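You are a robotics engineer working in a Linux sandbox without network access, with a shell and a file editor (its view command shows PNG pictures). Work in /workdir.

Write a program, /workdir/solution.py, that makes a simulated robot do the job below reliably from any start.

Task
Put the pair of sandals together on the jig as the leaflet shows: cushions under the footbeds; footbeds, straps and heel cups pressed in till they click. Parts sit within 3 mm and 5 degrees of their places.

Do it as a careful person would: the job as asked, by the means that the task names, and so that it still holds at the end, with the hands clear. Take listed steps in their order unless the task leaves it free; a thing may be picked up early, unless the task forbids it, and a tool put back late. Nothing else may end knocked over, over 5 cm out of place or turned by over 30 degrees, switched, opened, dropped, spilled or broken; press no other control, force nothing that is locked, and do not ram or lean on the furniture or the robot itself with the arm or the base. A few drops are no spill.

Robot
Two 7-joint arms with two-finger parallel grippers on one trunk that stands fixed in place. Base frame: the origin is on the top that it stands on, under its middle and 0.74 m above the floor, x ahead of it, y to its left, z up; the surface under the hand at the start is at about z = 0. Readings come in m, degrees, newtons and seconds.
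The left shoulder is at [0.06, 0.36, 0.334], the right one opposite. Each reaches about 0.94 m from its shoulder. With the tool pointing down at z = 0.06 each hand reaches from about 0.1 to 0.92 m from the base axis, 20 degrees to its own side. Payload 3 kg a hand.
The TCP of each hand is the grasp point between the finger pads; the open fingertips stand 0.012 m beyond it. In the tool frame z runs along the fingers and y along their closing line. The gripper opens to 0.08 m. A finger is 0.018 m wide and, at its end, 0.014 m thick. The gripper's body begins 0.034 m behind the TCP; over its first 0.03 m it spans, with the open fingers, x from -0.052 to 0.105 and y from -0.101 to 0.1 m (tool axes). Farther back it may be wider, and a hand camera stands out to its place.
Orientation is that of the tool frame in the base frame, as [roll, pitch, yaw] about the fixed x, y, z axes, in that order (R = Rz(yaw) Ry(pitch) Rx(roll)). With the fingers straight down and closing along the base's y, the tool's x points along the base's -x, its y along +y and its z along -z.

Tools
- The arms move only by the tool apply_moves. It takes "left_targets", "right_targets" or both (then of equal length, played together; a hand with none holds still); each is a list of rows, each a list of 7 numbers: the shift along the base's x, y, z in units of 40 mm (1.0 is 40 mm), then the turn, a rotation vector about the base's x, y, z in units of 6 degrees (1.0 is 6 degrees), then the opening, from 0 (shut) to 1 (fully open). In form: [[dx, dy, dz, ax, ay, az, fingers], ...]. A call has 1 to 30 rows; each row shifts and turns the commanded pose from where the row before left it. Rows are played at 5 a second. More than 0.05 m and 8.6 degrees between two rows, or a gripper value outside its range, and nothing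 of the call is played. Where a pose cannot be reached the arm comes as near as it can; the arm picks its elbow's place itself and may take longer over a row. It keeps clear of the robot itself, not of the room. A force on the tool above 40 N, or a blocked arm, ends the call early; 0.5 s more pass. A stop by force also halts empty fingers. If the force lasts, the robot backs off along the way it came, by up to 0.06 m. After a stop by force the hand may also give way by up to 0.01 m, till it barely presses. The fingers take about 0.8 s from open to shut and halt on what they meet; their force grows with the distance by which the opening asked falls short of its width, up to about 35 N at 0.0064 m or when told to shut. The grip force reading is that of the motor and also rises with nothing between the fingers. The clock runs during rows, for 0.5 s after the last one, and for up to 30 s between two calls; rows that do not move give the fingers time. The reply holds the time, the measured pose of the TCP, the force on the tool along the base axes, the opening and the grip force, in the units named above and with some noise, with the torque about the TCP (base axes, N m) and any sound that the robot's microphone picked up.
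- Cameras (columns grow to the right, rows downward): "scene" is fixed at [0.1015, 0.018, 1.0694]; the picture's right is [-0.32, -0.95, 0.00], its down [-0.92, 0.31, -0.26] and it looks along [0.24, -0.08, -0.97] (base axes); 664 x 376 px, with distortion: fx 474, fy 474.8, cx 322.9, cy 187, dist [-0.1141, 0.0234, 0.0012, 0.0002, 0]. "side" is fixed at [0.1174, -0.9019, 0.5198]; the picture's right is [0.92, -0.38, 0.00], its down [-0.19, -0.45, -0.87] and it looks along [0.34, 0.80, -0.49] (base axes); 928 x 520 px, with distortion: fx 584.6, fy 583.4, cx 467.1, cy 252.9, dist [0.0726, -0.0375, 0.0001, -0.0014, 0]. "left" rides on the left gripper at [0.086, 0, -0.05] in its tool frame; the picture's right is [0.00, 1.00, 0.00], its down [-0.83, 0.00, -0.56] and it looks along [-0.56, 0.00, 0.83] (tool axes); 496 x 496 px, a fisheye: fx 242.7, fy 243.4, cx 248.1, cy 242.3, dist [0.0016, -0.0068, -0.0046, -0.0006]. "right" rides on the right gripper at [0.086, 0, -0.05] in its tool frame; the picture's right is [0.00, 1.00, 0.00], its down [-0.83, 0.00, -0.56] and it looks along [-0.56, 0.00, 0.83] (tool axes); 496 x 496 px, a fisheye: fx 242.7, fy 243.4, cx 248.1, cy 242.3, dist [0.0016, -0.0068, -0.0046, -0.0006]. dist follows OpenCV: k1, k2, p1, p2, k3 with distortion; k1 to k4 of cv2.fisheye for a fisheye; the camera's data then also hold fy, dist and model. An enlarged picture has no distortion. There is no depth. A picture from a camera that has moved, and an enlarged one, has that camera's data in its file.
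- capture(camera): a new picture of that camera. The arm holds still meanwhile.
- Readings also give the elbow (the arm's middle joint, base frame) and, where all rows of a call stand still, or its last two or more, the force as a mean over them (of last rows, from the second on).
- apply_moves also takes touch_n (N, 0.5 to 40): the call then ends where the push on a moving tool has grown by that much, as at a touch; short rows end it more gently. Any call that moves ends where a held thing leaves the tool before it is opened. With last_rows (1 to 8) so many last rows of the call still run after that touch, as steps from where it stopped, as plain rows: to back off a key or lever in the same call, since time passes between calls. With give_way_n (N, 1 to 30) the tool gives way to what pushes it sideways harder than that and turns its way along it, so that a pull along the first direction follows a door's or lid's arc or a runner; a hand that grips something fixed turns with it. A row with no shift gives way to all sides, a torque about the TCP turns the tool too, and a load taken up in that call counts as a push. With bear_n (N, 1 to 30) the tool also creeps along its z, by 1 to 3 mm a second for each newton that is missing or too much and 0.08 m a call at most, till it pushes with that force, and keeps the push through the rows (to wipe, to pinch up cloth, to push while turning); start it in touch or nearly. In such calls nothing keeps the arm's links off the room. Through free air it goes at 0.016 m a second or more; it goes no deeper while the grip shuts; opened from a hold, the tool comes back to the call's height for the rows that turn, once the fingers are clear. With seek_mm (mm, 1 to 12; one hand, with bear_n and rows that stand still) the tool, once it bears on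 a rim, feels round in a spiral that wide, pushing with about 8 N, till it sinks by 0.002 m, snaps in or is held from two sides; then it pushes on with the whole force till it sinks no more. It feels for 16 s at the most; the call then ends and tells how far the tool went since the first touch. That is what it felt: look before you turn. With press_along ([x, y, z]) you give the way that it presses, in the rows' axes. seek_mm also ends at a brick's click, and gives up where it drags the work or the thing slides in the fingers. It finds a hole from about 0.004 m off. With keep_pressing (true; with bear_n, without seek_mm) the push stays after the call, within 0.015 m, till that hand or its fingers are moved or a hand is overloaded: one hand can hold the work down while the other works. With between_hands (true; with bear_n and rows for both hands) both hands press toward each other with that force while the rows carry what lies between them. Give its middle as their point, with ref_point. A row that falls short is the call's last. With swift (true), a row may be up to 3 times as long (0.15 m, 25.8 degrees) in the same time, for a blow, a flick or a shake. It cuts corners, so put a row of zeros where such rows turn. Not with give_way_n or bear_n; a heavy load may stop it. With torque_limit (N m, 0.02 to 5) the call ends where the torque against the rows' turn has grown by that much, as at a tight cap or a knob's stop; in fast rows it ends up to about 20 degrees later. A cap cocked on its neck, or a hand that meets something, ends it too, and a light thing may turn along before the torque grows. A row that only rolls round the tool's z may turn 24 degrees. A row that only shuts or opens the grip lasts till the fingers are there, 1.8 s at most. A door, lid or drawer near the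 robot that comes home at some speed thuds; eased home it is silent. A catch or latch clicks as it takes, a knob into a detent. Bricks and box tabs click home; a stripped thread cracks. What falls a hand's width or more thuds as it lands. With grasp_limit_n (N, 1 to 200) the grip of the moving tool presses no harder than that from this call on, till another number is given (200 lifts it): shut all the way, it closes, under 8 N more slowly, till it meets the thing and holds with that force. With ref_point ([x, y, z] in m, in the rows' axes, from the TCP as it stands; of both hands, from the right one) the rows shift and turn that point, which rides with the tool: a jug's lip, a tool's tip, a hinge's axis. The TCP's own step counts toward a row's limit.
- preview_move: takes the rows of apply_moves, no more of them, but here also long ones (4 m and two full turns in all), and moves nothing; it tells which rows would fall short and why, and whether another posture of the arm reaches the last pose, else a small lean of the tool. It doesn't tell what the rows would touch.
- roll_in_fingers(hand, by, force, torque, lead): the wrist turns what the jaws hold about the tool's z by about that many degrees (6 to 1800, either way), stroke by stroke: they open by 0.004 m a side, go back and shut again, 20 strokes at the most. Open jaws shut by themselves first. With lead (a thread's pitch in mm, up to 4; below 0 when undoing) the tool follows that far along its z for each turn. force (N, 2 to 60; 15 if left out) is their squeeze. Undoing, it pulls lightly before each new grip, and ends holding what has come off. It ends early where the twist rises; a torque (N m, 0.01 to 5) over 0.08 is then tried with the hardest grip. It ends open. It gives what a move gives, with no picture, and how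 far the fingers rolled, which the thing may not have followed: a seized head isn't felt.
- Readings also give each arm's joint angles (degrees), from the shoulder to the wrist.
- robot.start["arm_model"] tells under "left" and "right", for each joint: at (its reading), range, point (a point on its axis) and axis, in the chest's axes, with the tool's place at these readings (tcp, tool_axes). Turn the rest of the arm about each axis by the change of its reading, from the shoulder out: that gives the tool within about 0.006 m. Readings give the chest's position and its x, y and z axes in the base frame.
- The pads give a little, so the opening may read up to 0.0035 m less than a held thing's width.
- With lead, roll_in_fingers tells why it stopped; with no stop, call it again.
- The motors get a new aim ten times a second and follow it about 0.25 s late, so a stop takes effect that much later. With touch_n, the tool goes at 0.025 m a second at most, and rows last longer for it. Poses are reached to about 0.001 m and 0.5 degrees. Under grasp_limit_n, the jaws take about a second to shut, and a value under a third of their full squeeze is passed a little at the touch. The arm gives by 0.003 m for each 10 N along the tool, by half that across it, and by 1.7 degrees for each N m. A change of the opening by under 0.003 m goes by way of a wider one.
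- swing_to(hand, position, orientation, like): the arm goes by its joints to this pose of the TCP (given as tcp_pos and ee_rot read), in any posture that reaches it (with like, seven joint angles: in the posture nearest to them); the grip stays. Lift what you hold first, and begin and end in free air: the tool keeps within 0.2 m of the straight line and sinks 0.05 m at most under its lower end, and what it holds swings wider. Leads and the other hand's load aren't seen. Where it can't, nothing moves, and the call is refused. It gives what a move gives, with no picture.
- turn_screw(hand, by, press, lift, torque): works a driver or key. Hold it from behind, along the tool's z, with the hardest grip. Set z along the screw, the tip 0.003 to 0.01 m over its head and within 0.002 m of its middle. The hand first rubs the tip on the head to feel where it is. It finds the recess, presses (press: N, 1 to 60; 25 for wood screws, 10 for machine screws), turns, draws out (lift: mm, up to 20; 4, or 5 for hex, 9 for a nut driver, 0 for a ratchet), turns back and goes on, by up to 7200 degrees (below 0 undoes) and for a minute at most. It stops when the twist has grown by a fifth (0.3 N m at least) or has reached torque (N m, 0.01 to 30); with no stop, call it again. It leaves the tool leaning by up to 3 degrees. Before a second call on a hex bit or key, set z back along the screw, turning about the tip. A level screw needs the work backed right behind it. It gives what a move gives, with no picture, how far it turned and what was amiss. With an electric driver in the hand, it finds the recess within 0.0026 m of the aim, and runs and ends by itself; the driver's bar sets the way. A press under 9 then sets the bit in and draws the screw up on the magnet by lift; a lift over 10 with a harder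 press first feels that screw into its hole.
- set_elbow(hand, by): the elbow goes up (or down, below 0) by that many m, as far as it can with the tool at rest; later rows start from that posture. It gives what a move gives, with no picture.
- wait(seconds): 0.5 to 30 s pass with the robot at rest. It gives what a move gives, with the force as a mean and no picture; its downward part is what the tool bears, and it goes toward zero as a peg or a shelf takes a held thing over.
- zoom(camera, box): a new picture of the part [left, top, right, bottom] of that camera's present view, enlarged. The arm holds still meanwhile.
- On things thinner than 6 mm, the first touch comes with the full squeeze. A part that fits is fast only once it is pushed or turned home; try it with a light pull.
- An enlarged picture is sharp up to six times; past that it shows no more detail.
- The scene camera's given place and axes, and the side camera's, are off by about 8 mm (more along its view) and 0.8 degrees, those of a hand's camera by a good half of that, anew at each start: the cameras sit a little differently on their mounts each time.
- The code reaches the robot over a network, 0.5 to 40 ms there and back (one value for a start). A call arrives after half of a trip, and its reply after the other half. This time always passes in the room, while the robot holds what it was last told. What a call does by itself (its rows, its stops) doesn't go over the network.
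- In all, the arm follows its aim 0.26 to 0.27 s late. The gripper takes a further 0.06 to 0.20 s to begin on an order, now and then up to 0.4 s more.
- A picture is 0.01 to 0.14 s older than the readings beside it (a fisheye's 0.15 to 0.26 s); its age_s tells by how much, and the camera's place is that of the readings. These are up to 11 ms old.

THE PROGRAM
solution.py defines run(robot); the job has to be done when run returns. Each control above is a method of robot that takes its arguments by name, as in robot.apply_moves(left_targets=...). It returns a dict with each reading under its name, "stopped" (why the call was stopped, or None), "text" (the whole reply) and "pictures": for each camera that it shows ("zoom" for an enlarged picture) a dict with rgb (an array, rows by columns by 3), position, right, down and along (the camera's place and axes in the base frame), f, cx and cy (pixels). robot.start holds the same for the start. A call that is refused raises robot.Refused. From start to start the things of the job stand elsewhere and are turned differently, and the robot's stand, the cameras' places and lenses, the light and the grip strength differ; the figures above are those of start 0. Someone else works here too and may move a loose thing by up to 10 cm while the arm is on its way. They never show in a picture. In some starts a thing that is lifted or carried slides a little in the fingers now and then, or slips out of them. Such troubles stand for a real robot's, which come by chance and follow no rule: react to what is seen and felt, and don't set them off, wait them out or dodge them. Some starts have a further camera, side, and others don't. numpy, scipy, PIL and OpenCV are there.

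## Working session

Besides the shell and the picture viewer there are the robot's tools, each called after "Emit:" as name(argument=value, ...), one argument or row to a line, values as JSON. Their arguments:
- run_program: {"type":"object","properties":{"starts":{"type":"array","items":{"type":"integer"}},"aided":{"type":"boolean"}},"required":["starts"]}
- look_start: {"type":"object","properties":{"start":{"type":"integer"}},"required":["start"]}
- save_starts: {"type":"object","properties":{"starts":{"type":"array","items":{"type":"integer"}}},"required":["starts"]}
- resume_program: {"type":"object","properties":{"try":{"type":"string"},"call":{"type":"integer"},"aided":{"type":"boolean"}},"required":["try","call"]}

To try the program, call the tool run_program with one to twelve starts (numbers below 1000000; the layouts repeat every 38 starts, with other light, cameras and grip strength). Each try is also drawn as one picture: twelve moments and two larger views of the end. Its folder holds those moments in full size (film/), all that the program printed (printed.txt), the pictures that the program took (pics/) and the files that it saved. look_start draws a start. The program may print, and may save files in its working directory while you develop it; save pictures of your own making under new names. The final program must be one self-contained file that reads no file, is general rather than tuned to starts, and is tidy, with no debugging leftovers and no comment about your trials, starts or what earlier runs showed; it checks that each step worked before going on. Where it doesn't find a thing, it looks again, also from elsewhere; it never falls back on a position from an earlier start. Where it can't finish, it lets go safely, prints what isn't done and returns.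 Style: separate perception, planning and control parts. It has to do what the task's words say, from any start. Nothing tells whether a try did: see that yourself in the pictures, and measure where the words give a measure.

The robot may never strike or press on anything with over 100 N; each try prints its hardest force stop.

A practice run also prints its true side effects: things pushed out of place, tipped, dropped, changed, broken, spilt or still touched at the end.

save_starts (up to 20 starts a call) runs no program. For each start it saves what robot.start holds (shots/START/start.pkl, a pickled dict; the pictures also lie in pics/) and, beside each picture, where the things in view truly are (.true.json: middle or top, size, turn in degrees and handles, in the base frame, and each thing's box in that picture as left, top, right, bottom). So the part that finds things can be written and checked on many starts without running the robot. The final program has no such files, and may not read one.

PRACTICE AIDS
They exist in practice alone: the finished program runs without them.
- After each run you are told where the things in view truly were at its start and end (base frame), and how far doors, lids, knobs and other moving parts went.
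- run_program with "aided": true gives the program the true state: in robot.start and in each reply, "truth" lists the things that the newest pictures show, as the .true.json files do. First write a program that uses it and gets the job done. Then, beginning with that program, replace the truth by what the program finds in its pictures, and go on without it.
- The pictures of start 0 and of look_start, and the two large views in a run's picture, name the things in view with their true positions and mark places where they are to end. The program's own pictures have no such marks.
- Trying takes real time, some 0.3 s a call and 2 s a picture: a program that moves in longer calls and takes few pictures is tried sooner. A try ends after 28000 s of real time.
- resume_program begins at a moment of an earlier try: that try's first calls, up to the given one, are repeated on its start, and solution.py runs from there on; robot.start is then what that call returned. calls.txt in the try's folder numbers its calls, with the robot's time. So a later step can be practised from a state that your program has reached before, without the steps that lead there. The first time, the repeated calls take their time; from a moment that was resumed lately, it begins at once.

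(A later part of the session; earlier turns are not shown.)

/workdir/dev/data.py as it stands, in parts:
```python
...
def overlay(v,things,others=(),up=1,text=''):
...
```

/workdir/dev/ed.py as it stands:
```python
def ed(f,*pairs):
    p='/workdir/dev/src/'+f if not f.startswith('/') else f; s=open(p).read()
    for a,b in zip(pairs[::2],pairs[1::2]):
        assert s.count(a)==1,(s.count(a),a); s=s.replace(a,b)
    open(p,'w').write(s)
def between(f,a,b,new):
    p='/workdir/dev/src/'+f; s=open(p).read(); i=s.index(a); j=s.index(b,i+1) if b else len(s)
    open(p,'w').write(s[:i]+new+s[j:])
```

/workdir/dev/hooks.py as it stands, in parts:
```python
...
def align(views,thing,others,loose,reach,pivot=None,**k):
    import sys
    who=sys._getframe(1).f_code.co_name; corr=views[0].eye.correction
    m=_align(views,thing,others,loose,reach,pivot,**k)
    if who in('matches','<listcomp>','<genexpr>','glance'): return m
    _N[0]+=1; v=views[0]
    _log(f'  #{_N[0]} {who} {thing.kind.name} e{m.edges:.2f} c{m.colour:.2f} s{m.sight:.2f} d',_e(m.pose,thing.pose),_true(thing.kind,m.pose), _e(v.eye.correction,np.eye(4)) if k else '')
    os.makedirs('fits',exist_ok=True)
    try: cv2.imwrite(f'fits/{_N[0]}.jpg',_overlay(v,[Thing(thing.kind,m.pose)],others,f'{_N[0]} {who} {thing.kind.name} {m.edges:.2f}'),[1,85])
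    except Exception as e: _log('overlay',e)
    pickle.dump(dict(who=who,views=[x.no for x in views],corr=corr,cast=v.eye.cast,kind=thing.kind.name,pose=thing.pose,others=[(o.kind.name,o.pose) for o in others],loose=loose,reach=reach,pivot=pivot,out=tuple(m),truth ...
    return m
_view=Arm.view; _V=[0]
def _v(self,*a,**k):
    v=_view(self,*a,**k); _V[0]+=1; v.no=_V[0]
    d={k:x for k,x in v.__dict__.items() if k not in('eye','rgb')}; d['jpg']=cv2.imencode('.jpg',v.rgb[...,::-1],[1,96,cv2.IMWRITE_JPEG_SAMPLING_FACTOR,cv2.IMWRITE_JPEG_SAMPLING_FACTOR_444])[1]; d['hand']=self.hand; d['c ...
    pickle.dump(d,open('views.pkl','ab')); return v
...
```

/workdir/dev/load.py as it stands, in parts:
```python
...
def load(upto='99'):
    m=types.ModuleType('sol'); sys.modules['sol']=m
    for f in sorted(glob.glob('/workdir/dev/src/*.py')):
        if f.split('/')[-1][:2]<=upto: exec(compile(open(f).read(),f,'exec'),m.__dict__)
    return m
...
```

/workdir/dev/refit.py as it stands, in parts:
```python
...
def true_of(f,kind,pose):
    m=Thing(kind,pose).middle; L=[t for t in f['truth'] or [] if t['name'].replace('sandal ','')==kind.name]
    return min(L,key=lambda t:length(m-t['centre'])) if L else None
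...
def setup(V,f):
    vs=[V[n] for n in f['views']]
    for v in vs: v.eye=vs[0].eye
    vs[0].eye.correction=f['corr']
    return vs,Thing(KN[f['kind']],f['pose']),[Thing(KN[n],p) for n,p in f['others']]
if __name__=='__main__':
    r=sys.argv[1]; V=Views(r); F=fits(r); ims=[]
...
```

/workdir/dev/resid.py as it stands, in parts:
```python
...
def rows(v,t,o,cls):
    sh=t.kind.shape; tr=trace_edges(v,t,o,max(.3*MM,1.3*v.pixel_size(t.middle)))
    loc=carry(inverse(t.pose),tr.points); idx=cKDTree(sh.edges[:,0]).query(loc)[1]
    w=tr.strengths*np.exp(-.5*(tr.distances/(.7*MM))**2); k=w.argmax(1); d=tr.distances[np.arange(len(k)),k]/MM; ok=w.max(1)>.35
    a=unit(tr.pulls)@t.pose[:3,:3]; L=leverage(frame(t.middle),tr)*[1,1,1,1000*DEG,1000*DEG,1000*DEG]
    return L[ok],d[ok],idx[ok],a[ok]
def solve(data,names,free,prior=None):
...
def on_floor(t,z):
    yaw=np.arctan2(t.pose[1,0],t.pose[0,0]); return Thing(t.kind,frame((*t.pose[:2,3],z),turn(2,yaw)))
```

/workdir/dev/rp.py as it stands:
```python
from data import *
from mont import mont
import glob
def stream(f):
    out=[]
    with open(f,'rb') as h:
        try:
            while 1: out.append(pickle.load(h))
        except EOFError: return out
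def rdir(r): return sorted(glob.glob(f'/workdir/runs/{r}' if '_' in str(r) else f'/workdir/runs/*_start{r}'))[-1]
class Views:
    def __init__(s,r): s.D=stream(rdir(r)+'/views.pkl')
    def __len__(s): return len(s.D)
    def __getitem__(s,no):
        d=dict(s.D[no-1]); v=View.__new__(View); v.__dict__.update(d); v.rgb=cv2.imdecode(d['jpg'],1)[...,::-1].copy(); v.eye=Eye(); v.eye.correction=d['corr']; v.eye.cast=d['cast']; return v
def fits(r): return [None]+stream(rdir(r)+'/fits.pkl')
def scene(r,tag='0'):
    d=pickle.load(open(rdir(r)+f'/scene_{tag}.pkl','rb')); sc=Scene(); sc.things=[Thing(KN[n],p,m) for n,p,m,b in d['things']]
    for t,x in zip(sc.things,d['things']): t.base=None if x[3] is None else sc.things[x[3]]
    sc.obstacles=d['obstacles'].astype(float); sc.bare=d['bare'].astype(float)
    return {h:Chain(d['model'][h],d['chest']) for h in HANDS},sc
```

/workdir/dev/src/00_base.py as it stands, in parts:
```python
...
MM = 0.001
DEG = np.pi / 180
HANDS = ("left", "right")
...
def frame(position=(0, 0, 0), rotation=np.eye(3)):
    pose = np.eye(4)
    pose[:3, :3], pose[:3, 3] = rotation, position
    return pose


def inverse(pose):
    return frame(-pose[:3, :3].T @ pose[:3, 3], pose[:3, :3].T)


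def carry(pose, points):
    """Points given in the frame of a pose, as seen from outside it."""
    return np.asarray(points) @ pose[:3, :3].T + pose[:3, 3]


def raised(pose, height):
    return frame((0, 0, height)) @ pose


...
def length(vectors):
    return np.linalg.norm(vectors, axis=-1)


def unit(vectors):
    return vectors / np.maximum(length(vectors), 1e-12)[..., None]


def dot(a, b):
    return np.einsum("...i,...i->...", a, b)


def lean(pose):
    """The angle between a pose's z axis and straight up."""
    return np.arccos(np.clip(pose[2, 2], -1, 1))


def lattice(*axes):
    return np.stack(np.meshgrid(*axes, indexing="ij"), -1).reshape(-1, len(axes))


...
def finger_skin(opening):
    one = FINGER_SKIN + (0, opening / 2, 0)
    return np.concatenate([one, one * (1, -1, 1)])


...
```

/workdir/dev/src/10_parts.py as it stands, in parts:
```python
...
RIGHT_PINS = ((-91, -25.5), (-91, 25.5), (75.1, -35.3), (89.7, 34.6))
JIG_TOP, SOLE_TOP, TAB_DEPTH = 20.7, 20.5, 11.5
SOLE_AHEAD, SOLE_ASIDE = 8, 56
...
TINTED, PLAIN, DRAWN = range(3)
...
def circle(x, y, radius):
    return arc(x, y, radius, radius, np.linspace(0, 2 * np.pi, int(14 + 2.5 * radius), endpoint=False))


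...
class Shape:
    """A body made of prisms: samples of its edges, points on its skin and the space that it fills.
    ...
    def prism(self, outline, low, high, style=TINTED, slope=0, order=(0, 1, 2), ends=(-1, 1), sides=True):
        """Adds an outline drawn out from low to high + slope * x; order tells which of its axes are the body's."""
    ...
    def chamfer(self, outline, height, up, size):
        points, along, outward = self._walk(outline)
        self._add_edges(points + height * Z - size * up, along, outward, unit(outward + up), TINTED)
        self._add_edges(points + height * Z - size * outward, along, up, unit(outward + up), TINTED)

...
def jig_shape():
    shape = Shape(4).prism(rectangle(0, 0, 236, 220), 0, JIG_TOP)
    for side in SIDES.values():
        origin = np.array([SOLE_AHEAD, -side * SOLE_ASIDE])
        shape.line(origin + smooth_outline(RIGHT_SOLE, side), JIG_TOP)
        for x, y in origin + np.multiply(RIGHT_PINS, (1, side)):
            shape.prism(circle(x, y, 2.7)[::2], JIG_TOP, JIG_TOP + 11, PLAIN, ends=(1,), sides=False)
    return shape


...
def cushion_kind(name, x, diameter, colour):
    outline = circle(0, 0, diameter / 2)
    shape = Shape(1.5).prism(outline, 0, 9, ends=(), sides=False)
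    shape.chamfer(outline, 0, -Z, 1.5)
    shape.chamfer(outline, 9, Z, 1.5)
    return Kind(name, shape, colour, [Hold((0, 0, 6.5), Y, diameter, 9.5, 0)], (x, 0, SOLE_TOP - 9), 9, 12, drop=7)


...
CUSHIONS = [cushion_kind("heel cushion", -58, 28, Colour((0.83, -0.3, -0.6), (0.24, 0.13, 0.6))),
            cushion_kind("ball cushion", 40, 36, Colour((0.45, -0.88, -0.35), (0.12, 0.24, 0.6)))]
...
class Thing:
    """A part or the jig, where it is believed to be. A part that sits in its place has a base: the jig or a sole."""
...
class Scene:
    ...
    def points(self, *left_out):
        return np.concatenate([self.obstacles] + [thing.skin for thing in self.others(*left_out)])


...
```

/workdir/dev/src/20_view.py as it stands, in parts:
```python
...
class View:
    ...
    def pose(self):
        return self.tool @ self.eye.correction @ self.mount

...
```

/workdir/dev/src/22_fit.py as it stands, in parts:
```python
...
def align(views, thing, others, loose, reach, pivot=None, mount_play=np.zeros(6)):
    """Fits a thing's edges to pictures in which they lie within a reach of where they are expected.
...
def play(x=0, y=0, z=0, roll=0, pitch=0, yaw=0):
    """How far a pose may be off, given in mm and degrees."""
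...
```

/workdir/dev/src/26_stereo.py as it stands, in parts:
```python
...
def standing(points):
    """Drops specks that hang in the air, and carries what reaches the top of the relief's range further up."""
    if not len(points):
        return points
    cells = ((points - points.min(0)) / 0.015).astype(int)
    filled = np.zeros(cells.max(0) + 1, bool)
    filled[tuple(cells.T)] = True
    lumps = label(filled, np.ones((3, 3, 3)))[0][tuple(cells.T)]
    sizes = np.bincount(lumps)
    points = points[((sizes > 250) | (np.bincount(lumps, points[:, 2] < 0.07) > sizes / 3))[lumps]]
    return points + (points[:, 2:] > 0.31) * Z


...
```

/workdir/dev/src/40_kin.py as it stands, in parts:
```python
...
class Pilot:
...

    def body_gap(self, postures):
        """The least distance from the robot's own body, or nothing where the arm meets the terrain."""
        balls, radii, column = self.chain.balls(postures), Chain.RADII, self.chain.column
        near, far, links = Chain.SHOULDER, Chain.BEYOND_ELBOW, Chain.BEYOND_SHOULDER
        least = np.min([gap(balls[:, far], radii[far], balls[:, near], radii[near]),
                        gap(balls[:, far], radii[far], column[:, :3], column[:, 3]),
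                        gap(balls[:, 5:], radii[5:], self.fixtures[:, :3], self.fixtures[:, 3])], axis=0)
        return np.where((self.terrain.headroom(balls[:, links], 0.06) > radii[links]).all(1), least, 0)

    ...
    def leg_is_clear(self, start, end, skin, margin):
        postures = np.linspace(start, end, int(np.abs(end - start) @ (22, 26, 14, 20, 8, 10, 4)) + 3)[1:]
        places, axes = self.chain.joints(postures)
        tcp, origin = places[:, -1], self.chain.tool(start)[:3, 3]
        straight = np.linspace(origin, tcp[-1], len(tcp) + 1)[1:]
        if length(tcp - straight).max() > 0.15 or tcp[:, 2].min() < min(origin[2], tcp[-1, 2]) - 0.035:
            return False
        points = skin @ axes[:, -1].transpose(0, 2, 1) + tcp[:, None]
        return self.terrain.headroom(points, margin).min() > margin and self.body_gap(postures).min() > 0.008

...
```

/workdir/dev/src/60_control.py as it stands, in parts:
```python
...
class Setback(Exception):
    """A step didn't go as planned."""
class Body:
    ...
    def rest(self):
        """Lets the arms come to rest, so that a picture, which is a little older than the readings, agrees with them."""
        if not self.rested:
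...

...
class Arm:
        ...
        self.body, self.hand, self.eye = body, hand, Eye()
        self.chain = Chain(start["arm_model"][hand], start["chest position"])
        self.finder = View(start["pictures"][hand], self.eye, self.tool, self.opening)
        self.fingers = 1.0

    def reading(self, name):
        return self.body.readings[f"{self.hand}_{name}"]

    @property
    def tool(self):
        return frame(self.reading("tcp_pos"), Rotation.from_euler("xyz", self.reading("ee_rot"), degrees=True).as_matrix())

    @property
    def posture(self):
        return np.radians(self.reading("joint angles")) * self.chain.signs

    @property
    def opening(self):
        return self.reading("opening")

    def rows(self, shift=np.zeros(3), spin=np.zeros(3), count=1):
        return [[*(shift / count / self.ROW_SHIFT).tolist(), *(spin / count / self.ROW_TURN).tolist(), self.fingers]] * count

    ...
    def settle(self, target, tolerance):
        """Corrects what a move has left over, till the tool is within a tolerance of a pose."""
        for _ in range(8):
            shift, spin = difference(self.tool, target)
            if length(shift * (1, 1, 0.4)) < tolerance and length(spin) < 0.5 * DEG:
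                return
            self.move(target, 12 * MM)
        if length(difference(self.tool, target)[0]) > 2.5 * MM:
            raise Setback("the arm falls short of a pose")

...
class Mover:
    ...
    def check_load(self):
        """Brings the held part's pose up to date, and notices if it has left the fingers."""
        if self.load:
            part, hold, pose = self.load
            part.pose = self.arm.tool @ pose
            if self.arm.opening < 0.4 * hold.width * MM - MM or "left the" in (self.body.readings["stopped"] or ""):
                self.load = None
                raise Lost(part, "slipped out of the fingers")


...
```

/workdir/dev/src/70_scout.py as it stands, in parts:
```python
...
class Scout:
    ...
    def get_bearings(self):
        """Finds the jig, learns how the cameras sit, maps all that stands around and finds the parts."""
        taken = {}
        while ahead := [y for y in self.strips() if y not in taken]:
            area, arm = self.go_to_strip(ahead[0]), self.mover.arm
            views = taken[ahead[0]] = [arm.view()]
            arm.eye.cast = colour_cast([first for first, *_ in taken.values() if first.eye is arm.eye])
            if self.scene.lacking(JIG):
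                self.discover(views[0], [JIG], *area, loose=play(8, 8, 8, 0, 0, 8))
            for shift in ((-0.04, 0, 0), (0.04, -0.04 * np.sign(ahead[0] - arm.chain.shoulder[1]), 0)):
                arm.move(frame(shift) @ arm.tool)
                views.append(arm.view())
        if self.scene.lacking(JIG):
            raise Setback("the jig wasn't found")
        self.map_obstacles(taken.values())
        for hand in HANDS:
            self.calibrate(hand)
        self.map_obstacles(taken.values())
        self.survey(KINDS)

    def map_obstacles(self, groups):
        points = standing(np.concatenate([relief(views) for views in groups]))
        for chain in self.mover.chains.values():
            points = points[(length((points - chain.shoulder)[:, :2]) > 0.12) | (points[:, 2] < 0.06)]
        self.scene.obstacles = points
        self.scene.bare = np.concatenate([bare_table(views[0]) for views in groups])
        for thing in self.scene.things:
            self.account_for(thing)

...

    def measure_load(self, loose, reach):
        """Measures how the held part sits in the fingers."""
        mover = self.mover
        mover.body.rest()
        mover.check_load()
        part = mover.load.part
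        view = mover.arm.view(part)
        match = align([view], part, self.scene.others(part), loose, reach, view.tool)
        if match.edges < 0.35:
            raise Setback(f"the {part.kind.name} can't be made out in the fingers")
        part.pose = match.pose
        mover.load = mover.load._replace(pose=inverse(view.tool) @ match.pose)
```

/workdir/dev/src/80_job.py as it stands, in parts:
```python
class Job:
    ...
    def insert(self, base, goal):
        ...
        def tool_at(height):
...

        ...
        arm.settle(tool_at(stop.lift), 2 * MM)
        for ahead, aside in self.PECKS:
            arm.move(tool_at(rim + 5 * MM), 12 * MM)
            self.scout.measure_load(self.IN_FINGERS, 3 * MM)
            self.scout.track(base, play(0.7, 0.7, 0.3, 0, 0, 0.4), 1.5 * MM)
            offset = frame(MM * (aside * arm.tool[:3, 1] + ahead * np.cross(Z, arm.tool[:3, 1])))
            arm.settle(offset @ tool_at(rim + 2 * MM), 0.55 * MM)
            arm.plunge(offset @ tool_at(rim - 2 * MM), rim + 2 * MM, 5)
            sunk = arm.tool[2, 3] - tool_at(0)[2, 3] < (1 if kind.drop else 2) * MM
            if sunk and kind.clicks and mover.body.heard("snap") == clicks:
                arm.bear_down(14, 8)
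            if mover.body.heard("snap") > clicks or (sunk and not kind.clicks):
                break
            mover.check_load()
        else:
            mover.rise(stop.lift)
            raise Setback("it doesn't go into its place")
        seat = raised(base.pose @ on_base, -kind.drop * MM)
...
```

View /workdir/pics/m1.png

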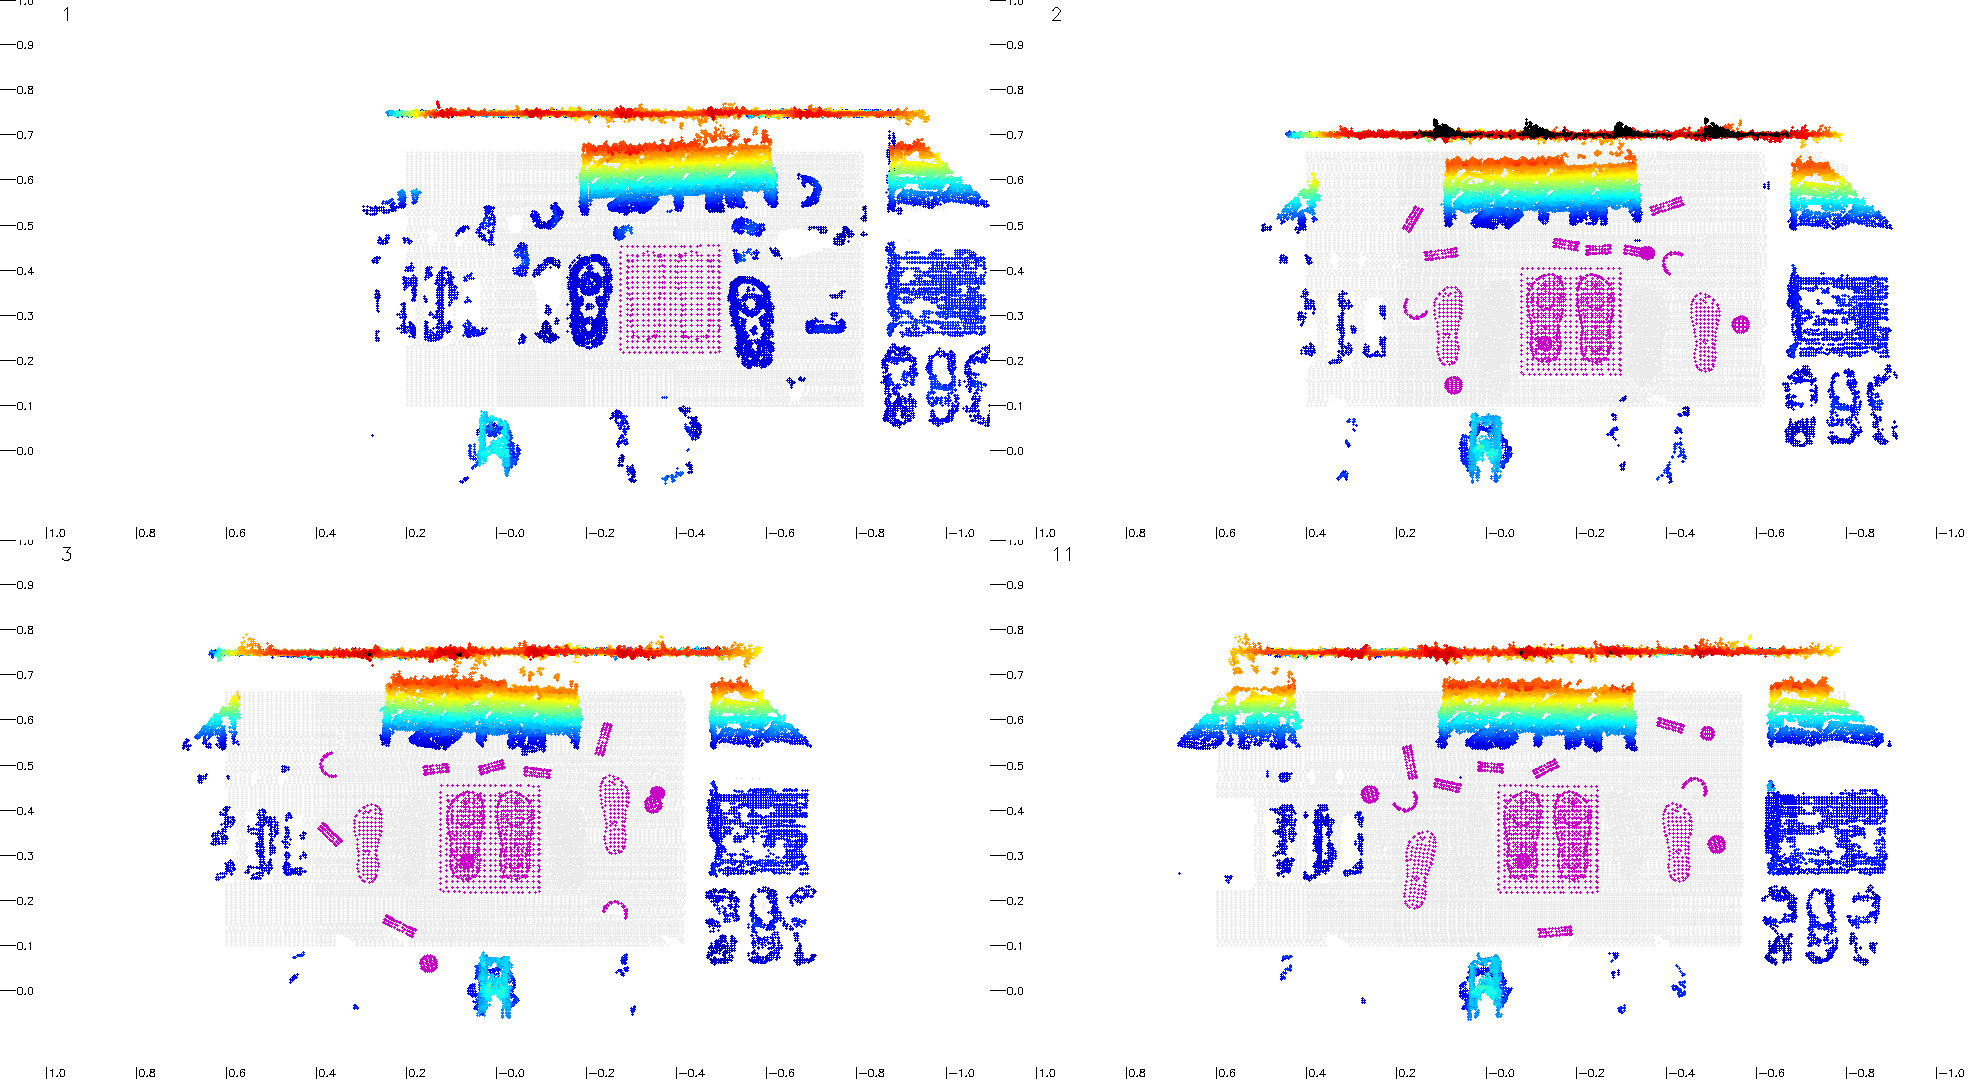

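```bash
cd /workdir/dev; cat > t2.py <<'E'
from resid import *
r='022_start3'; V=Views(r); F=fits(r); ims=[]
f=F[1]; vs,t,o=setup(V,f); t.pose=align(vs,t,o,f['loose'],f['reach'],mount_play=play(6,6,6,.7,.7,.7)).pose
ims.append(overlay(vs[1],[t],[],up=2))
f=F[7]; vs,t,o=setup(V,f); t.pose=f['out'][0]; ims.append(overlay(vs[0],[t],o,up=2))
cv2.imwrite('/workdir/pics/m1.png',np.hstack(ims))
E
python t2.py
```

```text
(no output)
```

View /workdir/pics/m1.png

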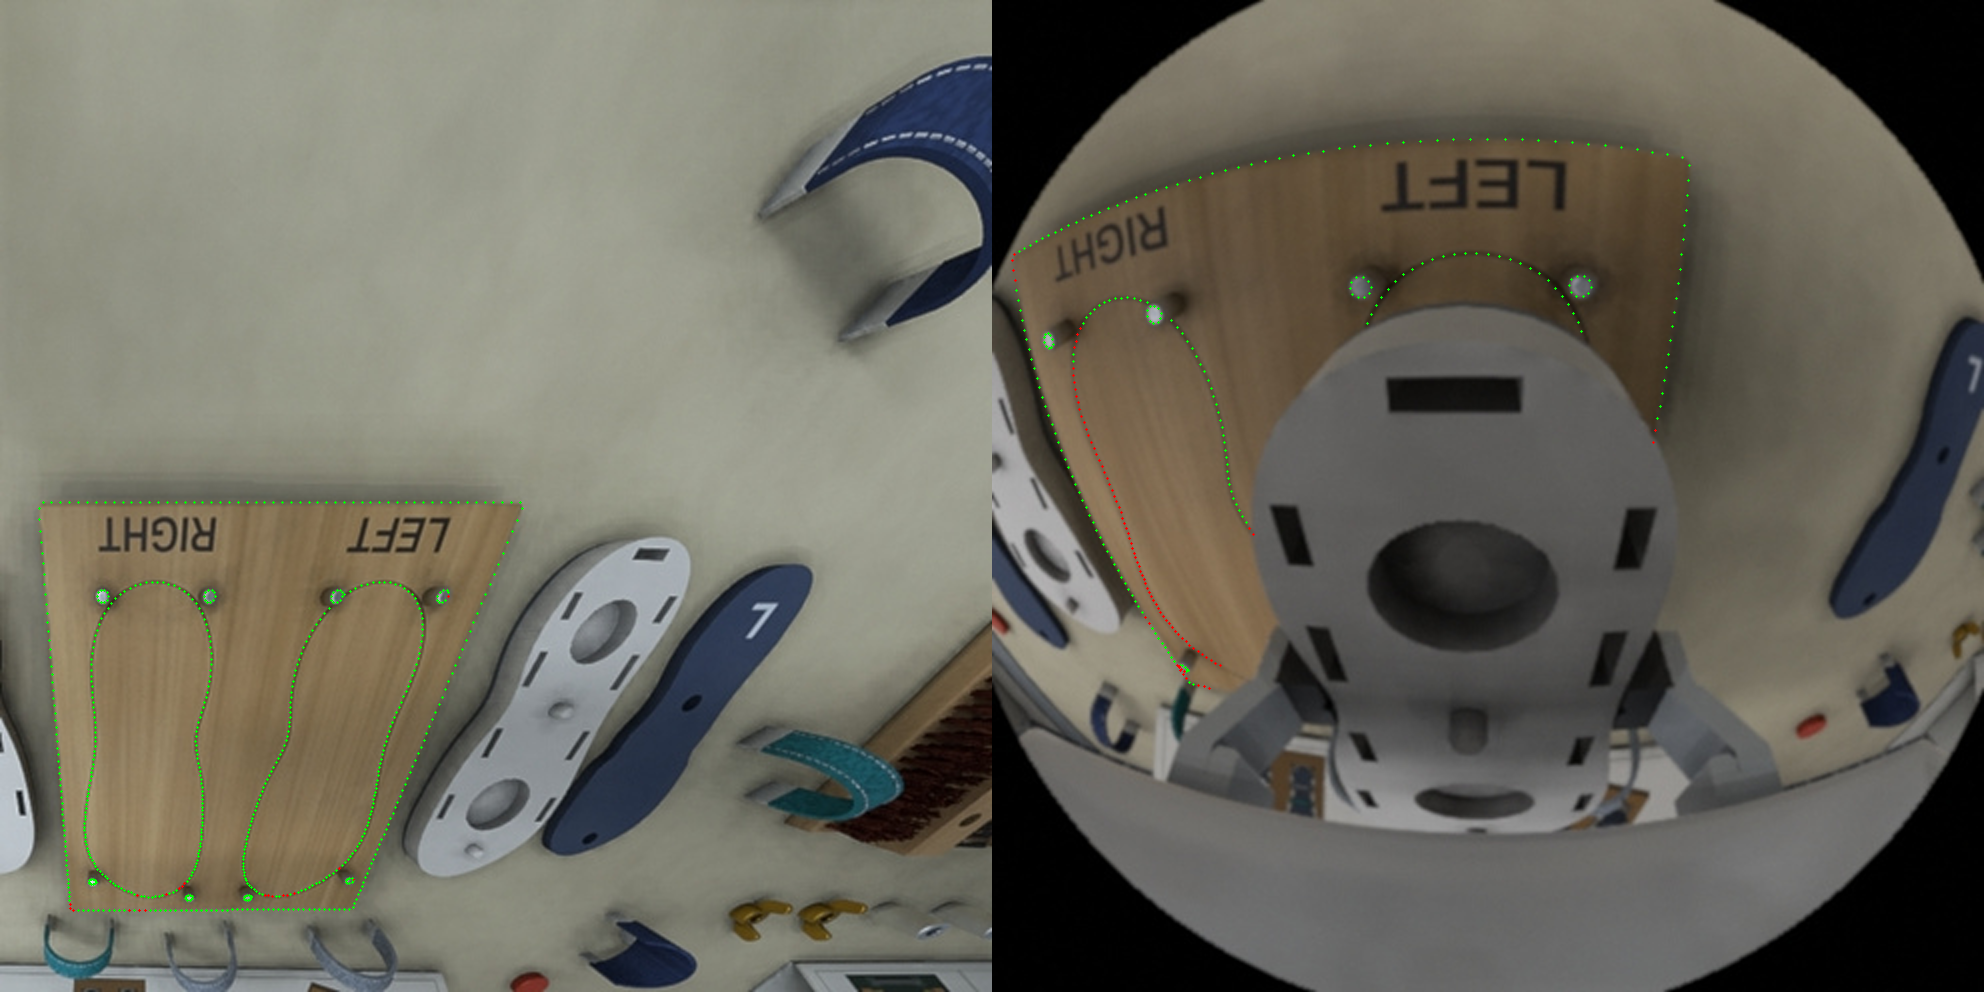

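```bash
cd /workdir/dev; python - <<'E'
from ed import *
ed('10_parts.py',"-Z, 1.5)","-Z, 1)","Z, 1.5)","Z, 1)","20.7, 20.5, 11.5","21, 20, 11.5",
"220), 0, JIG_TOP)","220), 0, JIG_TOP - 1)","side), JIG_TOP)\n        for","side), JIG_TOP - 0.4)\n        for","JIG_TOP, JIG_TOP + 11, PLAIN","JIG_TOP, JIG_TOP + 10.3, PLAIN")
ed('/workdir/dev/refit.py',"    vs[0].eye.correction=f['corr']\n","    vs[0].eye.correction=getattr(V,'cal',{}).get(vs[0].hand,f['corr'])\n",
"if __name__","""def recal(r):
    V=Views(r); F=fits(r); cal={}
    for f in F[1:]:
        if f['who']=='calibrate':
            vs,t,o=setup(V,f); m=align(vs,t,o,f['loose'],f['reach'],mount_play=play(6,6,6,.7,.7,.7)); cal[vs[0].hand]=vs[0].eye.correction
    V.cal=cal; return V,F
if __name__""")
E
cat > t1.py <<'E'
from resid import *
D=[]
for r in ('021_start11','021_start3','022_start11','022_start3','022_start2'):
    V,F=recal(r)
    for hand in HANDS:
      data=[];free=[]
      for n,f in enumerate(F):
        if not f or 'sole' not in f['kind'] or f['who']!='track' or f['out'][1]<.7: continue
        vs,t,o=setup(V,f); t.pose=f['out'][0]
        if vs[0].hand!=hand: continue
        t=on_floor(t,.021*(t.pose[2,3]>.01)); t.pose=align(vs,t,o,play(2,2,0,0,0,2),1.5*MM).pose; fr=[0,1,5]
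        L,d,i,a=rows(vs[0],t,o,None); E=t.kind.shape.edges[i]; st=t.kind.shape.styles[i]; p=E[:,0]/MM; z=p[:,2]; rad=dot(a,E[:,3])
        pock=(st==PLAIN)&(z<21)&(abs(p[:,1])<20)&(p[:,0]>-80); slot=(st==PLAIN)&(z<21)&~pock
        P=np.c_[rad*(z<1),rad*(st==TINTED)*(z>1),a[:,2]*(z>1),rad*pock,rad*slot,rad*(z>21),a[:,2]*(z>21)]
        data.append((L,d,P)); free.append(fr)
      if data: solve(data,'bot top ztop pock slot stud zstud'.split(),free)
    for n,f in enumerate(F):
        if not f or 'cushion' not in f['kind'] or f['who']!='measure_load': continue
        vs,t,o=setup(V,f); T=true_of(f,t.kind,t.pose)
        if T['tilt']>3: continue
        t.pose=frame(np.array(T['centre'])-(0,0,.0045)); D.append((r,n,vs,t,o,T))
def mk(dia,c,dr):
    o=circle(0,0,dia/2+dr); s=Shape(1.5).prism(o,0,9,ends=(),sides=False); s.chamfer(o,0,-Z,c); s.chamfer(o,9,Z,c); return s
for c,dr in product((.8,1,1.1),(0,)):
    CUSHIONS[0].shape=mk(28,c,dr); CUSHIONS[1].shape=mk(36,c,dr); E=[];ims=[]
    for r,n,vs,t,o,T in D:
        m=align(vs,t,o,play(2,2,2,2,4,2),1*MM,vs[0].tool@frame((0,0,.01))); e=(Thing(t.kind,m.pose).middle-t.middle)/MM; ray=unit(t.middle-vs[0].pose[:3,3])
        E.append((e@ray,e@vs[0].tool[:3,1],e@np.cross(ray,vs[0].tool[:3,1]),lean(m.pose)/DEG-T['tilt'],m.edges))
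    E=np.array(E); print(c,dr,np.median(E,0),E.std(0),E[:,0].round(1))
E
python t1.py
```

```text
bot -0.53±0.03 | top 0.08±0.01 | ztop 0.45±0.01 | pock 0.27±0.01 | slot 0.20±0.01 | stud -0.01±0.03 | zstud -0.36±0.04 mad 0.101
bot 0.00±1.06 | top 0.09±0.01 | ztop -0.00±0.02 | pock 0.15±0.01 | slot 0.05±0.01 | stud 0.06±0.02 | zstud -0.65±0.06 mad 0.06
bot -0.43±0.04 | top 0.07±0.01 | ztop 0.19±0.02 | pock 0.18±0.01 | slot 0.09±0.01 | stud 0.02±0.03 | zstud -0.29±0.05 mad 0.079
bot -0.41±0.04 | top 0.18±0.01 | ztop 0.34±0.02 | pock 0.33±0.01 | slot 0.26±0.01 | stud -0.13±0.03 | zstud -0.19±0.04 mad 0.086
bot -0.45±0.03 | top 0.10±0.01 | ztop 0.34±0.01 | pock 0.28±0.01 | slot 0.18±0.01 | stud 0.01±0.03 | zstud -0.19±0.04 mad 0.093
bot 0.00±1.06 | top 0.12±0.02 | ztop 0.06±0.03 | pock 0.15±0.01 | slot 0.06±0.01 | stud 0.09±0.04 | zstud -0.63±0.06 mad 0.052
bot -0.42±0.03 | top 0.01±0.01 | ztop 0.30±0.01 | pock 0.14±0.01 | slot 0.04±0.01 | stud 0.19±0.03 | zstud -0.31±0.04 mad 0.06
bot -0.30±0.02 | top 0.28±0.01 | ztop 0.16±0.01 | pock 0.35±0.01 | slot 0.32±0.01 | stud -0.06±0.02 | zstud -0.37±0.04 mad 0.093
bot -0.34±0.04 | top 0.11±0.01 | ztop -0.23±0.01 | pock 0.22±0.01 | slot 0.15±0.01 | stud 0.05±0.02 | zstud 0.03±0.03 mad 0.104
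bot 0.00±1.06 | top 0.29±0.01 | ztop -0.01±0.03 | pock 0.32±0.02 | slot 0.27±0.01 | stud -0.06±0.10 | zstud -0.55±0.15 mad 0.077
0.8 0 [0.94 0.03 0.17 0.64 0.92] [1.11 0.39 0.46 1.61 0.02] [ 1.1  1.8  1.7  1.1  0.5  0.1  0.3  0.9  0.2 -0.1 -0.9  1.6  1.3  1.4  1.   1.1  0.3  0.7  1.3  1.7  1.3  1.7  1.3  1.1  0.4  0.9  0.5  0.7 -1.4 -3.2  1.4  2.2  0.9  0.9 -1.5 -1.7]
1 0 [-0.14  0.06  0.18  0.63  0.92] [1.04 0.39 0.43 2.38 0.02] [ 0.1  0.8  0.8  0.2 -0.4 -0.8 -0.2  0.3 -0.4 -0.5 -1.1  0.4  0.  -0.1  0.   0.1 -0.7 -0.2  0.4  0.9  0.1  0.5 -0.1 -0.2 -1.  -0.4 -0.4 -1.  -2.3 -4.1  0.3  0.3 -0.5  0.3 -2.5 -2.7]
1.1 0 [-0.63  0.06  0.19  0.72  0.92] [1.02 0.39 0.42 2.54 0.03] [-0.5  0.4  0.3 -0.2 -0.7 -1.  -0.3 -0.  -0.8 -0.6 -1.3 -0.2 -0.6 -0.7 -0.5 -0.5 -0.9 -0.7  0.   0.4 -0.4 -0.1 -0.7 -0.7 -1.5 -0.9 -0.7 -1.3 -2.9 -4.6 -0.2 -0.2 -0.9 -0.2 -2.9 -3. ]
```

```bash
cd /workdir/dev; for s in 2 3; do grep -E "slipped|where it was" -B3 -A8 /workdir/runs/022_start$s/dev.txt | grep -vE "find_again|search_near" | cut -c1-230; done; grep -h "passed its limit" -B4 /workdir/runs/022_start*/dev.txt | cut -c1-220 | head -30
```

```text
  199.5     apply 1x [0.4 0.5 1.3] f75  [0.256, -0.015, 0.0158] F [0.0, 0.1, -1.0] op 0.0749   
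  200.9     apply 1x [0. 0. 0.] f0  [0.2559, -0.0151, 0.0157] F [-1.2, -0.1, 0.0] op 0.0621   
  203.0     apply 3x [ 0.  0. 51.] f0  [0.2557, -0.0142, 0.0672] F [0.1, 1.2, 1.0] op 0.0002 row 3 (left hand): the held thing left the tool  
  203.0 SETBACK in pick : the left sole slipped out of the fingers
  204.6     apply 1x [0. 0. 0.] f80  [0.2557, -0.0141, 0.0671] F [-0.2, -0.7, 0.4] op 0.0802   
  206.6     swing   [0.3381, 0.0492, 0.2213] F [-0.7, -0.4, 0.2] op 0.0802   [ 52. -13.  -4. 151.  -1.  42.   4.]
  207.6 pick left left sole at [ 0.27 -0.02  0.01] hold (-22, 1.2, 12) tilt 0 cost 0.9 lift 0.051
  214.5     swing   [0.2516, -0.0153, 0.0666] F [-0.3, 0.2, -0.1] op 0.0802   [ 65.  13.  -1. 151.   1.  15.  56.]
  215.4     apply 1x [0. 0. 0.] f75  [0.2514, -0.0147, 0.0663] F [-0.6, 0.7, 0.5] op 0.0748   
  216.5   #5 track left sole e0.14 c0.51 s1.00 d [ 4.7 -3.9 -0.1  0.   0.  -1.7] TRUE-err [67.6  1.3 -0.1] yaw -3.2 tilt 0.0/0 
  216.5 SETBACK in pick : the left sole isn't where it was
  217.6     apply 1x [0. 0. 0.] f80  [0.2515, -0.0147, 0.0663] F [0.6, -0.4, -0.4] op 0.0799   
  222.3     swing   [0.2764, -0.1084, 0.2213] F [0.2, -0.9, 0.2] op 0.0799   [  62.    3.    4.  132.   -0.   44. -114.]
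  223.4 pick left left sole at [ 0.21 -0.02  0.01] hold (-22, 1.2, 12) tilt 0 cost 1.1 lift 0.050
  229.4     swing   [0.1889, -0.0208, 0.0669] F [0.0, 0.1, 0.4] op 0.0799   [ 30.  15.  35. 154. -32.  16. -90.]
  230.3     apply 1x [0. 0. 0.] f75  [0.1889, -0.0209, 0.0669] F [-0.3, 0.5, 0.2] op 0.0751   
  231.4   #6 track left sole e0.85 c0.84 s1.00 d [ 0.4  0.  -0.4  0.   0.  -0.1] TRUE-err [ 0.5 -0.1 -0.4] yaw 0.4 tilt 0.0/0 
--
  266.3     apply 1x [-0.6  0.8  0.1] f75  [0.2158, -0.3601, 0.022] F [0.7, -0.2, 0.1] op 0.0751   
  267.9     apply 1x [0. 0. 0.] f0  [0.2158, -0.3601, 0.022] F [-0.1, 0.1, 0.1] op 0.0611   
  269.4     apply 3x [ 0.  0. 50.] f0  [0.2155, -0.3612, 0.0734] F [0.3, -0.2, -0.2] op 0.0003 row 3 (left hand): the held thing left the tool  
  269.4 SETBACK in pick : the right sole slipped out of the fingers
  271.0     apply 1x [0. 0. 0.] f80  [0.2157, -0.3613, 0.0734] F [0.0, -0.8, -0.5] op 0.0794   
  273.9     swing   [0.2758, -0.3831, 0.2423] F [-0.9, 0.0, 0.9] op 0.0794   [ 55.  47.  27.  67. -14.  64. -12.]
  276.6     swing   [0.287, -0.3231, 0.2451] F [-0.1, 1.0, -1.3] op 0.0794   [66. 36.  7. 80. -5. 64. 74.]
  277.6 pick left right sole at [ 0.25 -0.36  0.01] hold (-22, -1.2, 12) tilt 23 cost 3.8 lift 0.050
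  286.7     swing   [0.2896, -0.3719, 0.3156] F [-0.6, 0.5, 0.3] op 0.0794   [63. 38. 14. 69. -6. 66. 28.]
  290.7     swing   [0.2273, -0.3571, 0.0718] F [-0.5, 0.6, -0.1] op 0.0794   [  52.   66.   34.   63.  -11.   68. -111.]
--
  297.1     apply 5x [ -0.7  -0.6 -20.5] f71 {'touch_n': 6} [0.228, -0.3565, 0.0197] F [0.6, 0.2, -0.7] op 0.0705   
  298.6     apply 1x [0. 0. 0.] f0  [0.2281, -0.3567, 0.0201] F [-0.1, -0.1, 0.7] op 0.0611   
  299.9     apply 2x [ 0.  0. 50.] f0  [0.2304, -0.3567, 0.0727] F [-0.4, -0.3, -1.0] op 0.0004 row 2 (left hand): the held thing left the tool  
  299.9 SETBACK in pick : the right sole slipped out of the fingers
  301.4     apply 1x [0. 0. 0.] f80  [0.2304, -0.3565, 0.0719] F [0.2, 0.5, 0.0] op 0.0797   
  302.6     swing   [0.2924, -0.3574, 0.2209] F [0.5, -0.1, -0.2] op 0.0797   [  57.   47.   24.   68.  -18.   68. -100.]
  303.7 pick left right sole at [ 0.26 -0.36  0.01] hold (-22, -1.2, 12) tilt 23 cost 3.1 lift 0.050
  310.7     swing   [0.2398, -0.3618, 0.0714] F [0.0, 0.8, 0.0] op 0.0797   [  54.   64.   30.   63.   -6.   65. -109.]
  312.1     apply 1x [0. 0. 0.] f75  [0.2399, -0.3618, 0.0715] F [0.8, 0.4, 0.4] op 0.0751   
  313.2   #18 track right sole e0.83 c0.88 s0.89 d [-0.  -0.  -0.6  0.   0.  -0.1] TRUE-err [-0.1 -0.2 -0.5] yaw 0.3 tilt 0.0/0 
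  203.7     apply 1x [-1.2 -0.1  0.7] f75  [0.2997, -0.1624, 0.0154] F [0.5, 0.0, 0.1] op 0.0752   
  205.1     apply 1x [0. 0. 0.] f0  [0.2997, -0.1625, 0.0154] F [-0.2, -0.4, 0.1] op 0.0612   
  207.0     apply 3x [ 0.  0. 51.] f0  [0.2997, -0.1616, 0.0671] F [-0.5, -1.0, 0.1] op 0.0 row 3 (left hand): the held thing left the tool  
  207.0 SETBACK in pick : the right sole slipped out of the fingers
  208.6     apply 1x [0. 0. 0.] f80  [0.2996, -0.1617, 0.067] F [1.2, -0.2, 0.5] op 0.0794   
  213.5     swing   [0.3257, -0.2504, 0.2206] F [0.5, -0.1, 0.2] op 0.0794   [  59.   27.    8.   98.   -4.   55. -111.]
  214.6 pick left right sole at [ 0.32 -0.16  0.01] hold (-22, -1.2, 12) tilt 0 cost 0.8 lift 0.051
  225.3     swing   [0.2989, -0.1642, 0.0673] F [0.3, 0.5, -0.7] op 0.0794   [ 68.  30.  -2. 121.   3.  29.  67.]
  226.2     apply 1x [0. 0. 0.] f75  [0.2989, -0.1646, 0.0663] F [0.3, -0.3, 0.4] op 0.0757   
  227.2   #13 track right sole e0.88 c0.90 s1.00 d [-0.1  0.6 -0.1  0.   0.  -0.1] TRUE-err [0.4 1.1 0.1] yaw -0.6 tilt 0.0/0 
  412.3   #43 measure_load heel cushion e0.94 c0.74 s0.78 d [-0.2 -0.6  3.   1.  -0.5 -0. ] TRUE-err [-0.7 -2.2  6.6] yaw 0.0 tilt 1.1/0 
  412.3   #44 track left sole e0.88 c0.76 s0.56 d [-0.   0.1  0.1 -0.   0.  -0.1] TRUE-err [0.3 0.3 0.4] yaw -0.2 tilt 0.1/0 
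  413.1     apply 1x [ 1.3  1.4 -5.6] f0  [0.2381, -0.1295, 0.0562] F [-1.8, -2.6, 10.6] op 0.0263   
  413.9     apply 1x [ 0.1  0.4 -3.4] f0  [0.2382, -0.1295, 0.0561] F [-4.0, -7.9, 24.9] op 0.0263   
  414.8     apply 1x [-0.   0.4 -3.3] f0  [0.2384, -0.1291, 0.0562] F [-0.5, -0.6, 1.5] op 0.0263 row 1 (right hand): the force on the tool passed its limit at 43 N (the readings are from after the stop)  
  415.6     apply 1x [-0.2 -0.  -3.4] f0  [0.2384, -0.1292, 0.0561] F [-1.3, -3.1, 13.3] op 0.0263   
  416.3     apply 1x [-0.2  0.1 -3.3] f0  [0.2385, -0.1291, 0.056] F [-3.6, -6.3, 29.2] op 0.0263   
  417.3     apply 1x [-0.3 -0.  -3.2] f0  [0.2385, -0.1287, 0.0562] F [1.2, 0.9, 3.3] op 0.0263 row 1 (right hand): the force on the tool passed its limit at 42 N (the readings are from after the stop)  
--
  395.3     apply 1x [-0.  -0.8 -2. ] f0  [0.2824, 0.0707, 0.0575] F [-0.4, -6.1, 31.2] op 0.0264   
  396.0     apply 1x [-0.  -1.4 -0.6] f0  [0.2823, 0.0707, 0.057] F [0.8, -3.2, 31.1] op 0.0264   
  396.8     apply 1x [ 0.1 -1.4 -0.1] f0  [0.2823, 0.0705, 0.0565] F [-0.5, -0.2, 31.6] op 0.0264   
  397.5     apply 1x [ 0.1 -1.2  0.4] f0  [0.2824, 0.07, 0.0565] F [-0.3, 2.5, 28.0] op 0.0264   
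  398.4     apply 4x [-0.  -0.7 -7.6] f0 {'touch_n': 5} [0.2822, 0.0703, 0.0563] F [-1.5, 0.9, 2.8] op 0.0264 row 2 (right hand): the force on the tool passed its limit at 40 N (the readings are from after the stop)  
--
  400.2   #51 track left sole e0.80 c0.83 s0.81 d [-0.1  0.5  0.1  0.   0.  -0.3] TRUE-err [-0.3 -0.3  0.5] yaw -0.3 tilt 0.1/0 
  401.1     apply 1x [-0.6  2.3 -5.9] f0  [0.2811, 0.0711, 0.0566] F [-1.4, -5.0, 8.8] op 0.0264   
  401.8     apply 1x [ 0.5  0.5 -3.1] f0  [0.2814, 0.0713, 0.0561] F [-4.7, -11.5, 21.1] op 0.0264   
  402.6     apply 1x [ 0.2  0.3 -2.6] f0  [0.2814, 0.0713, 0.0561] F [-3.7, -14.3, 27.2] op 0.0264   
  403.5     apply 1x [ 0.2  0.3 -2.6] f0  [0.2812, 0.0716, 0.0565] F [-1.1, -1.2, 3.1] op 0.0264 row 1 (right hand): the force on the tool passed its limit at 42 N (the readings are from after the stop)  
```

```bash
cd /workdir/dev; python - <<'E'
from ed import *
ed('26_stereo.py','"""Drops specks that hang in the air, and carries what reaches the top of the relief\'s range further up."""','"""Drops specks that hang in the air."""',
"""    points = points[((sizes > 250) | (np.bincount(lumps, points[:, 2] < 0.07) > sizes / 3))[lumps]]
    return points + (points[:, 2:] > 0.31) * Z
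""","""    return points[((sizes > 250) | (np.bincount(lumps, points[:, 2] < 0.07) > sizes / 3))[lumps]]


def back_wall(points):
    \"\"\"The wall behind the table, in its whole width and height: where the farthest tall things are, or else close by.\"\"\"
    tall = points[(points[:, 2] > 0.1) & (points[:, 0] > 0.5), 0]
    x = max(0.68, np.percentile(tall, 85)) if len(tall) > 100 else 0.68
    return lattice(x + np.arange(0, 0.1, 0.004), np.arange(-1.15, 1.15, 0.004), [2.0])
""")
ed('70_scout.py',"self.scene.obstacles = points\n","self.scene.obstacles = np.concatenate([points, back_wall(points)])\n",
"        taken = {}\n","        taken, self.scene.obstacles = {}, back_wall(self.scene.obstacles)\n")
between('70_scout.py',"    def measure_load(",None,
'''    def measure_load(self):
        """Measures how the held part sits in the fingers: nearly as before, unless it has clearly slid."""
        mover = self.mover
        mover.body.rest()
        mover.check_load()
        part, hold, _ = mover.load
        view, others = mover.arm.view(part), self.scene.others(part)
        pivot = frame(carry(part.pose, np.multiply(hold.point, MM)), view.tool[:3, :3])
        match = align([view], part, others, play(0.4, 0.3, 0.4, 0.4, 1.5, 1), MM, pivot)
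        for down, reach in MM * np.array([(0, 3), (0, 8), (5, 3)]):
            slid = align([view], Thing(part.kind, raised(part.pose, -down)), others, play(3, 0.5, 3, 1, 7, 2), reach, pivot)
            if slid.edges > match.edges + 0.04:
                match = slid
        if match.edges < 0.35:
            raise Setback(f"the {part.kind.name} can't be made out in the fingers")
        part.pose = match.pose
        mover.load = mover.load._replace(pose=inverse(view.tool) @ match.pose)
''')
ed('40_kin.py',"def body_gap(self, postures):","def body_gap(self, postures, margin=0.006):","balls[:, links], 0.06)","balls[:, links], 0.054 + 2 * margin)","self.body_gap(postures).min() > 0.008","self.body_gap(postures, margin).min() > 0.008")
ed('60_control.py',"""    def rows(self,""","""    @property
    def touches(self):
        return length(self.reading("wrist_force")) > 4.5

    def rows(self,""",
"""            if length(shift * (1, 1, 0.4)) < tolerance and length(spin) < 0.5 * DEG:""","""            if self.touches or (length(shift * (1, 1, 0.4)) < tolerance and length(spin) < 0.5 * DEG):""",
"within a tolerance of a pose.","within a tolerance of a pose or touches something.",'"left the" in','"left the tool" in')
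import re
p='src/80_job.py'; s=open(p).read(); s=re.sub(r"measure_load\(self.IN_FINGERS, \d \* MM\)","measure_load()",s); s=re.sub(r"    IN_FINGERS = .*\n","",s); open(p,'w').write(s)
ed('80_job.py',"""            sunk = arm.tool[2, 3] - tool_at(0)[2, 3] < (1 if kind.drop else 2) * MM
""","""            height = arm.tool[2, 3] - tool_at(0)[2, 3]
            tips = carry(arm.tool, finger_skin(arm.opening))[:, 2].min() - base.pose[2, 3] - SOLE_TOP * MM
            sunk = min(height + MM, tips - 0.7 * MM) < 0 if kind.drop else height < 2 * MM
""")
ed('/workdir/dev/hooks.py',"if who in('matches','<listcomp>','<genexpr>','glance'): return m\n","if who in('matches','<listcomp>','<genexpr>','glance'): return m\n    if who=='measure_load':\n        _ML.append((views,thing if len(_ML) else Thing(thing.kind,thing.pose),others,loose,reach,pivot,m))\n        if len(_ML)<4: return m\n        best=0\n        for i in range(4):\n            if _ML[i][-1].edges>_ML[best][-1].edges+.04: best=i\n        _rec(who+'*'*best,corr,*_ML[0][:-1],_ML[best][-1],k); _ML.clear(); return m\n    return _rec(who,corr,views,thing,others,loose,reach,pivot,m,k)\n_ML=[]\ndef _rec(who,corr,views,thing,others,loose,reach,pivot,m,k):\n")
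E
./build.sh; python - <<'E'
import sys; sys.path.insert(0,'/workdir/dev')
from rp import *
for r in (1,2,3,11):
    ch,sc=scene(r,'end'); print(r,back_wall(sc.obstacles)[0])
E
```

```text
1887 ../solution.py
1 [ 0.749 -1.15   2.   ]
2 [ 0.703 -1.15   2.   ]
3 [ 0.752 -1.15   2.   ]
11 [ 0.753 -1.15   2.   ]
```

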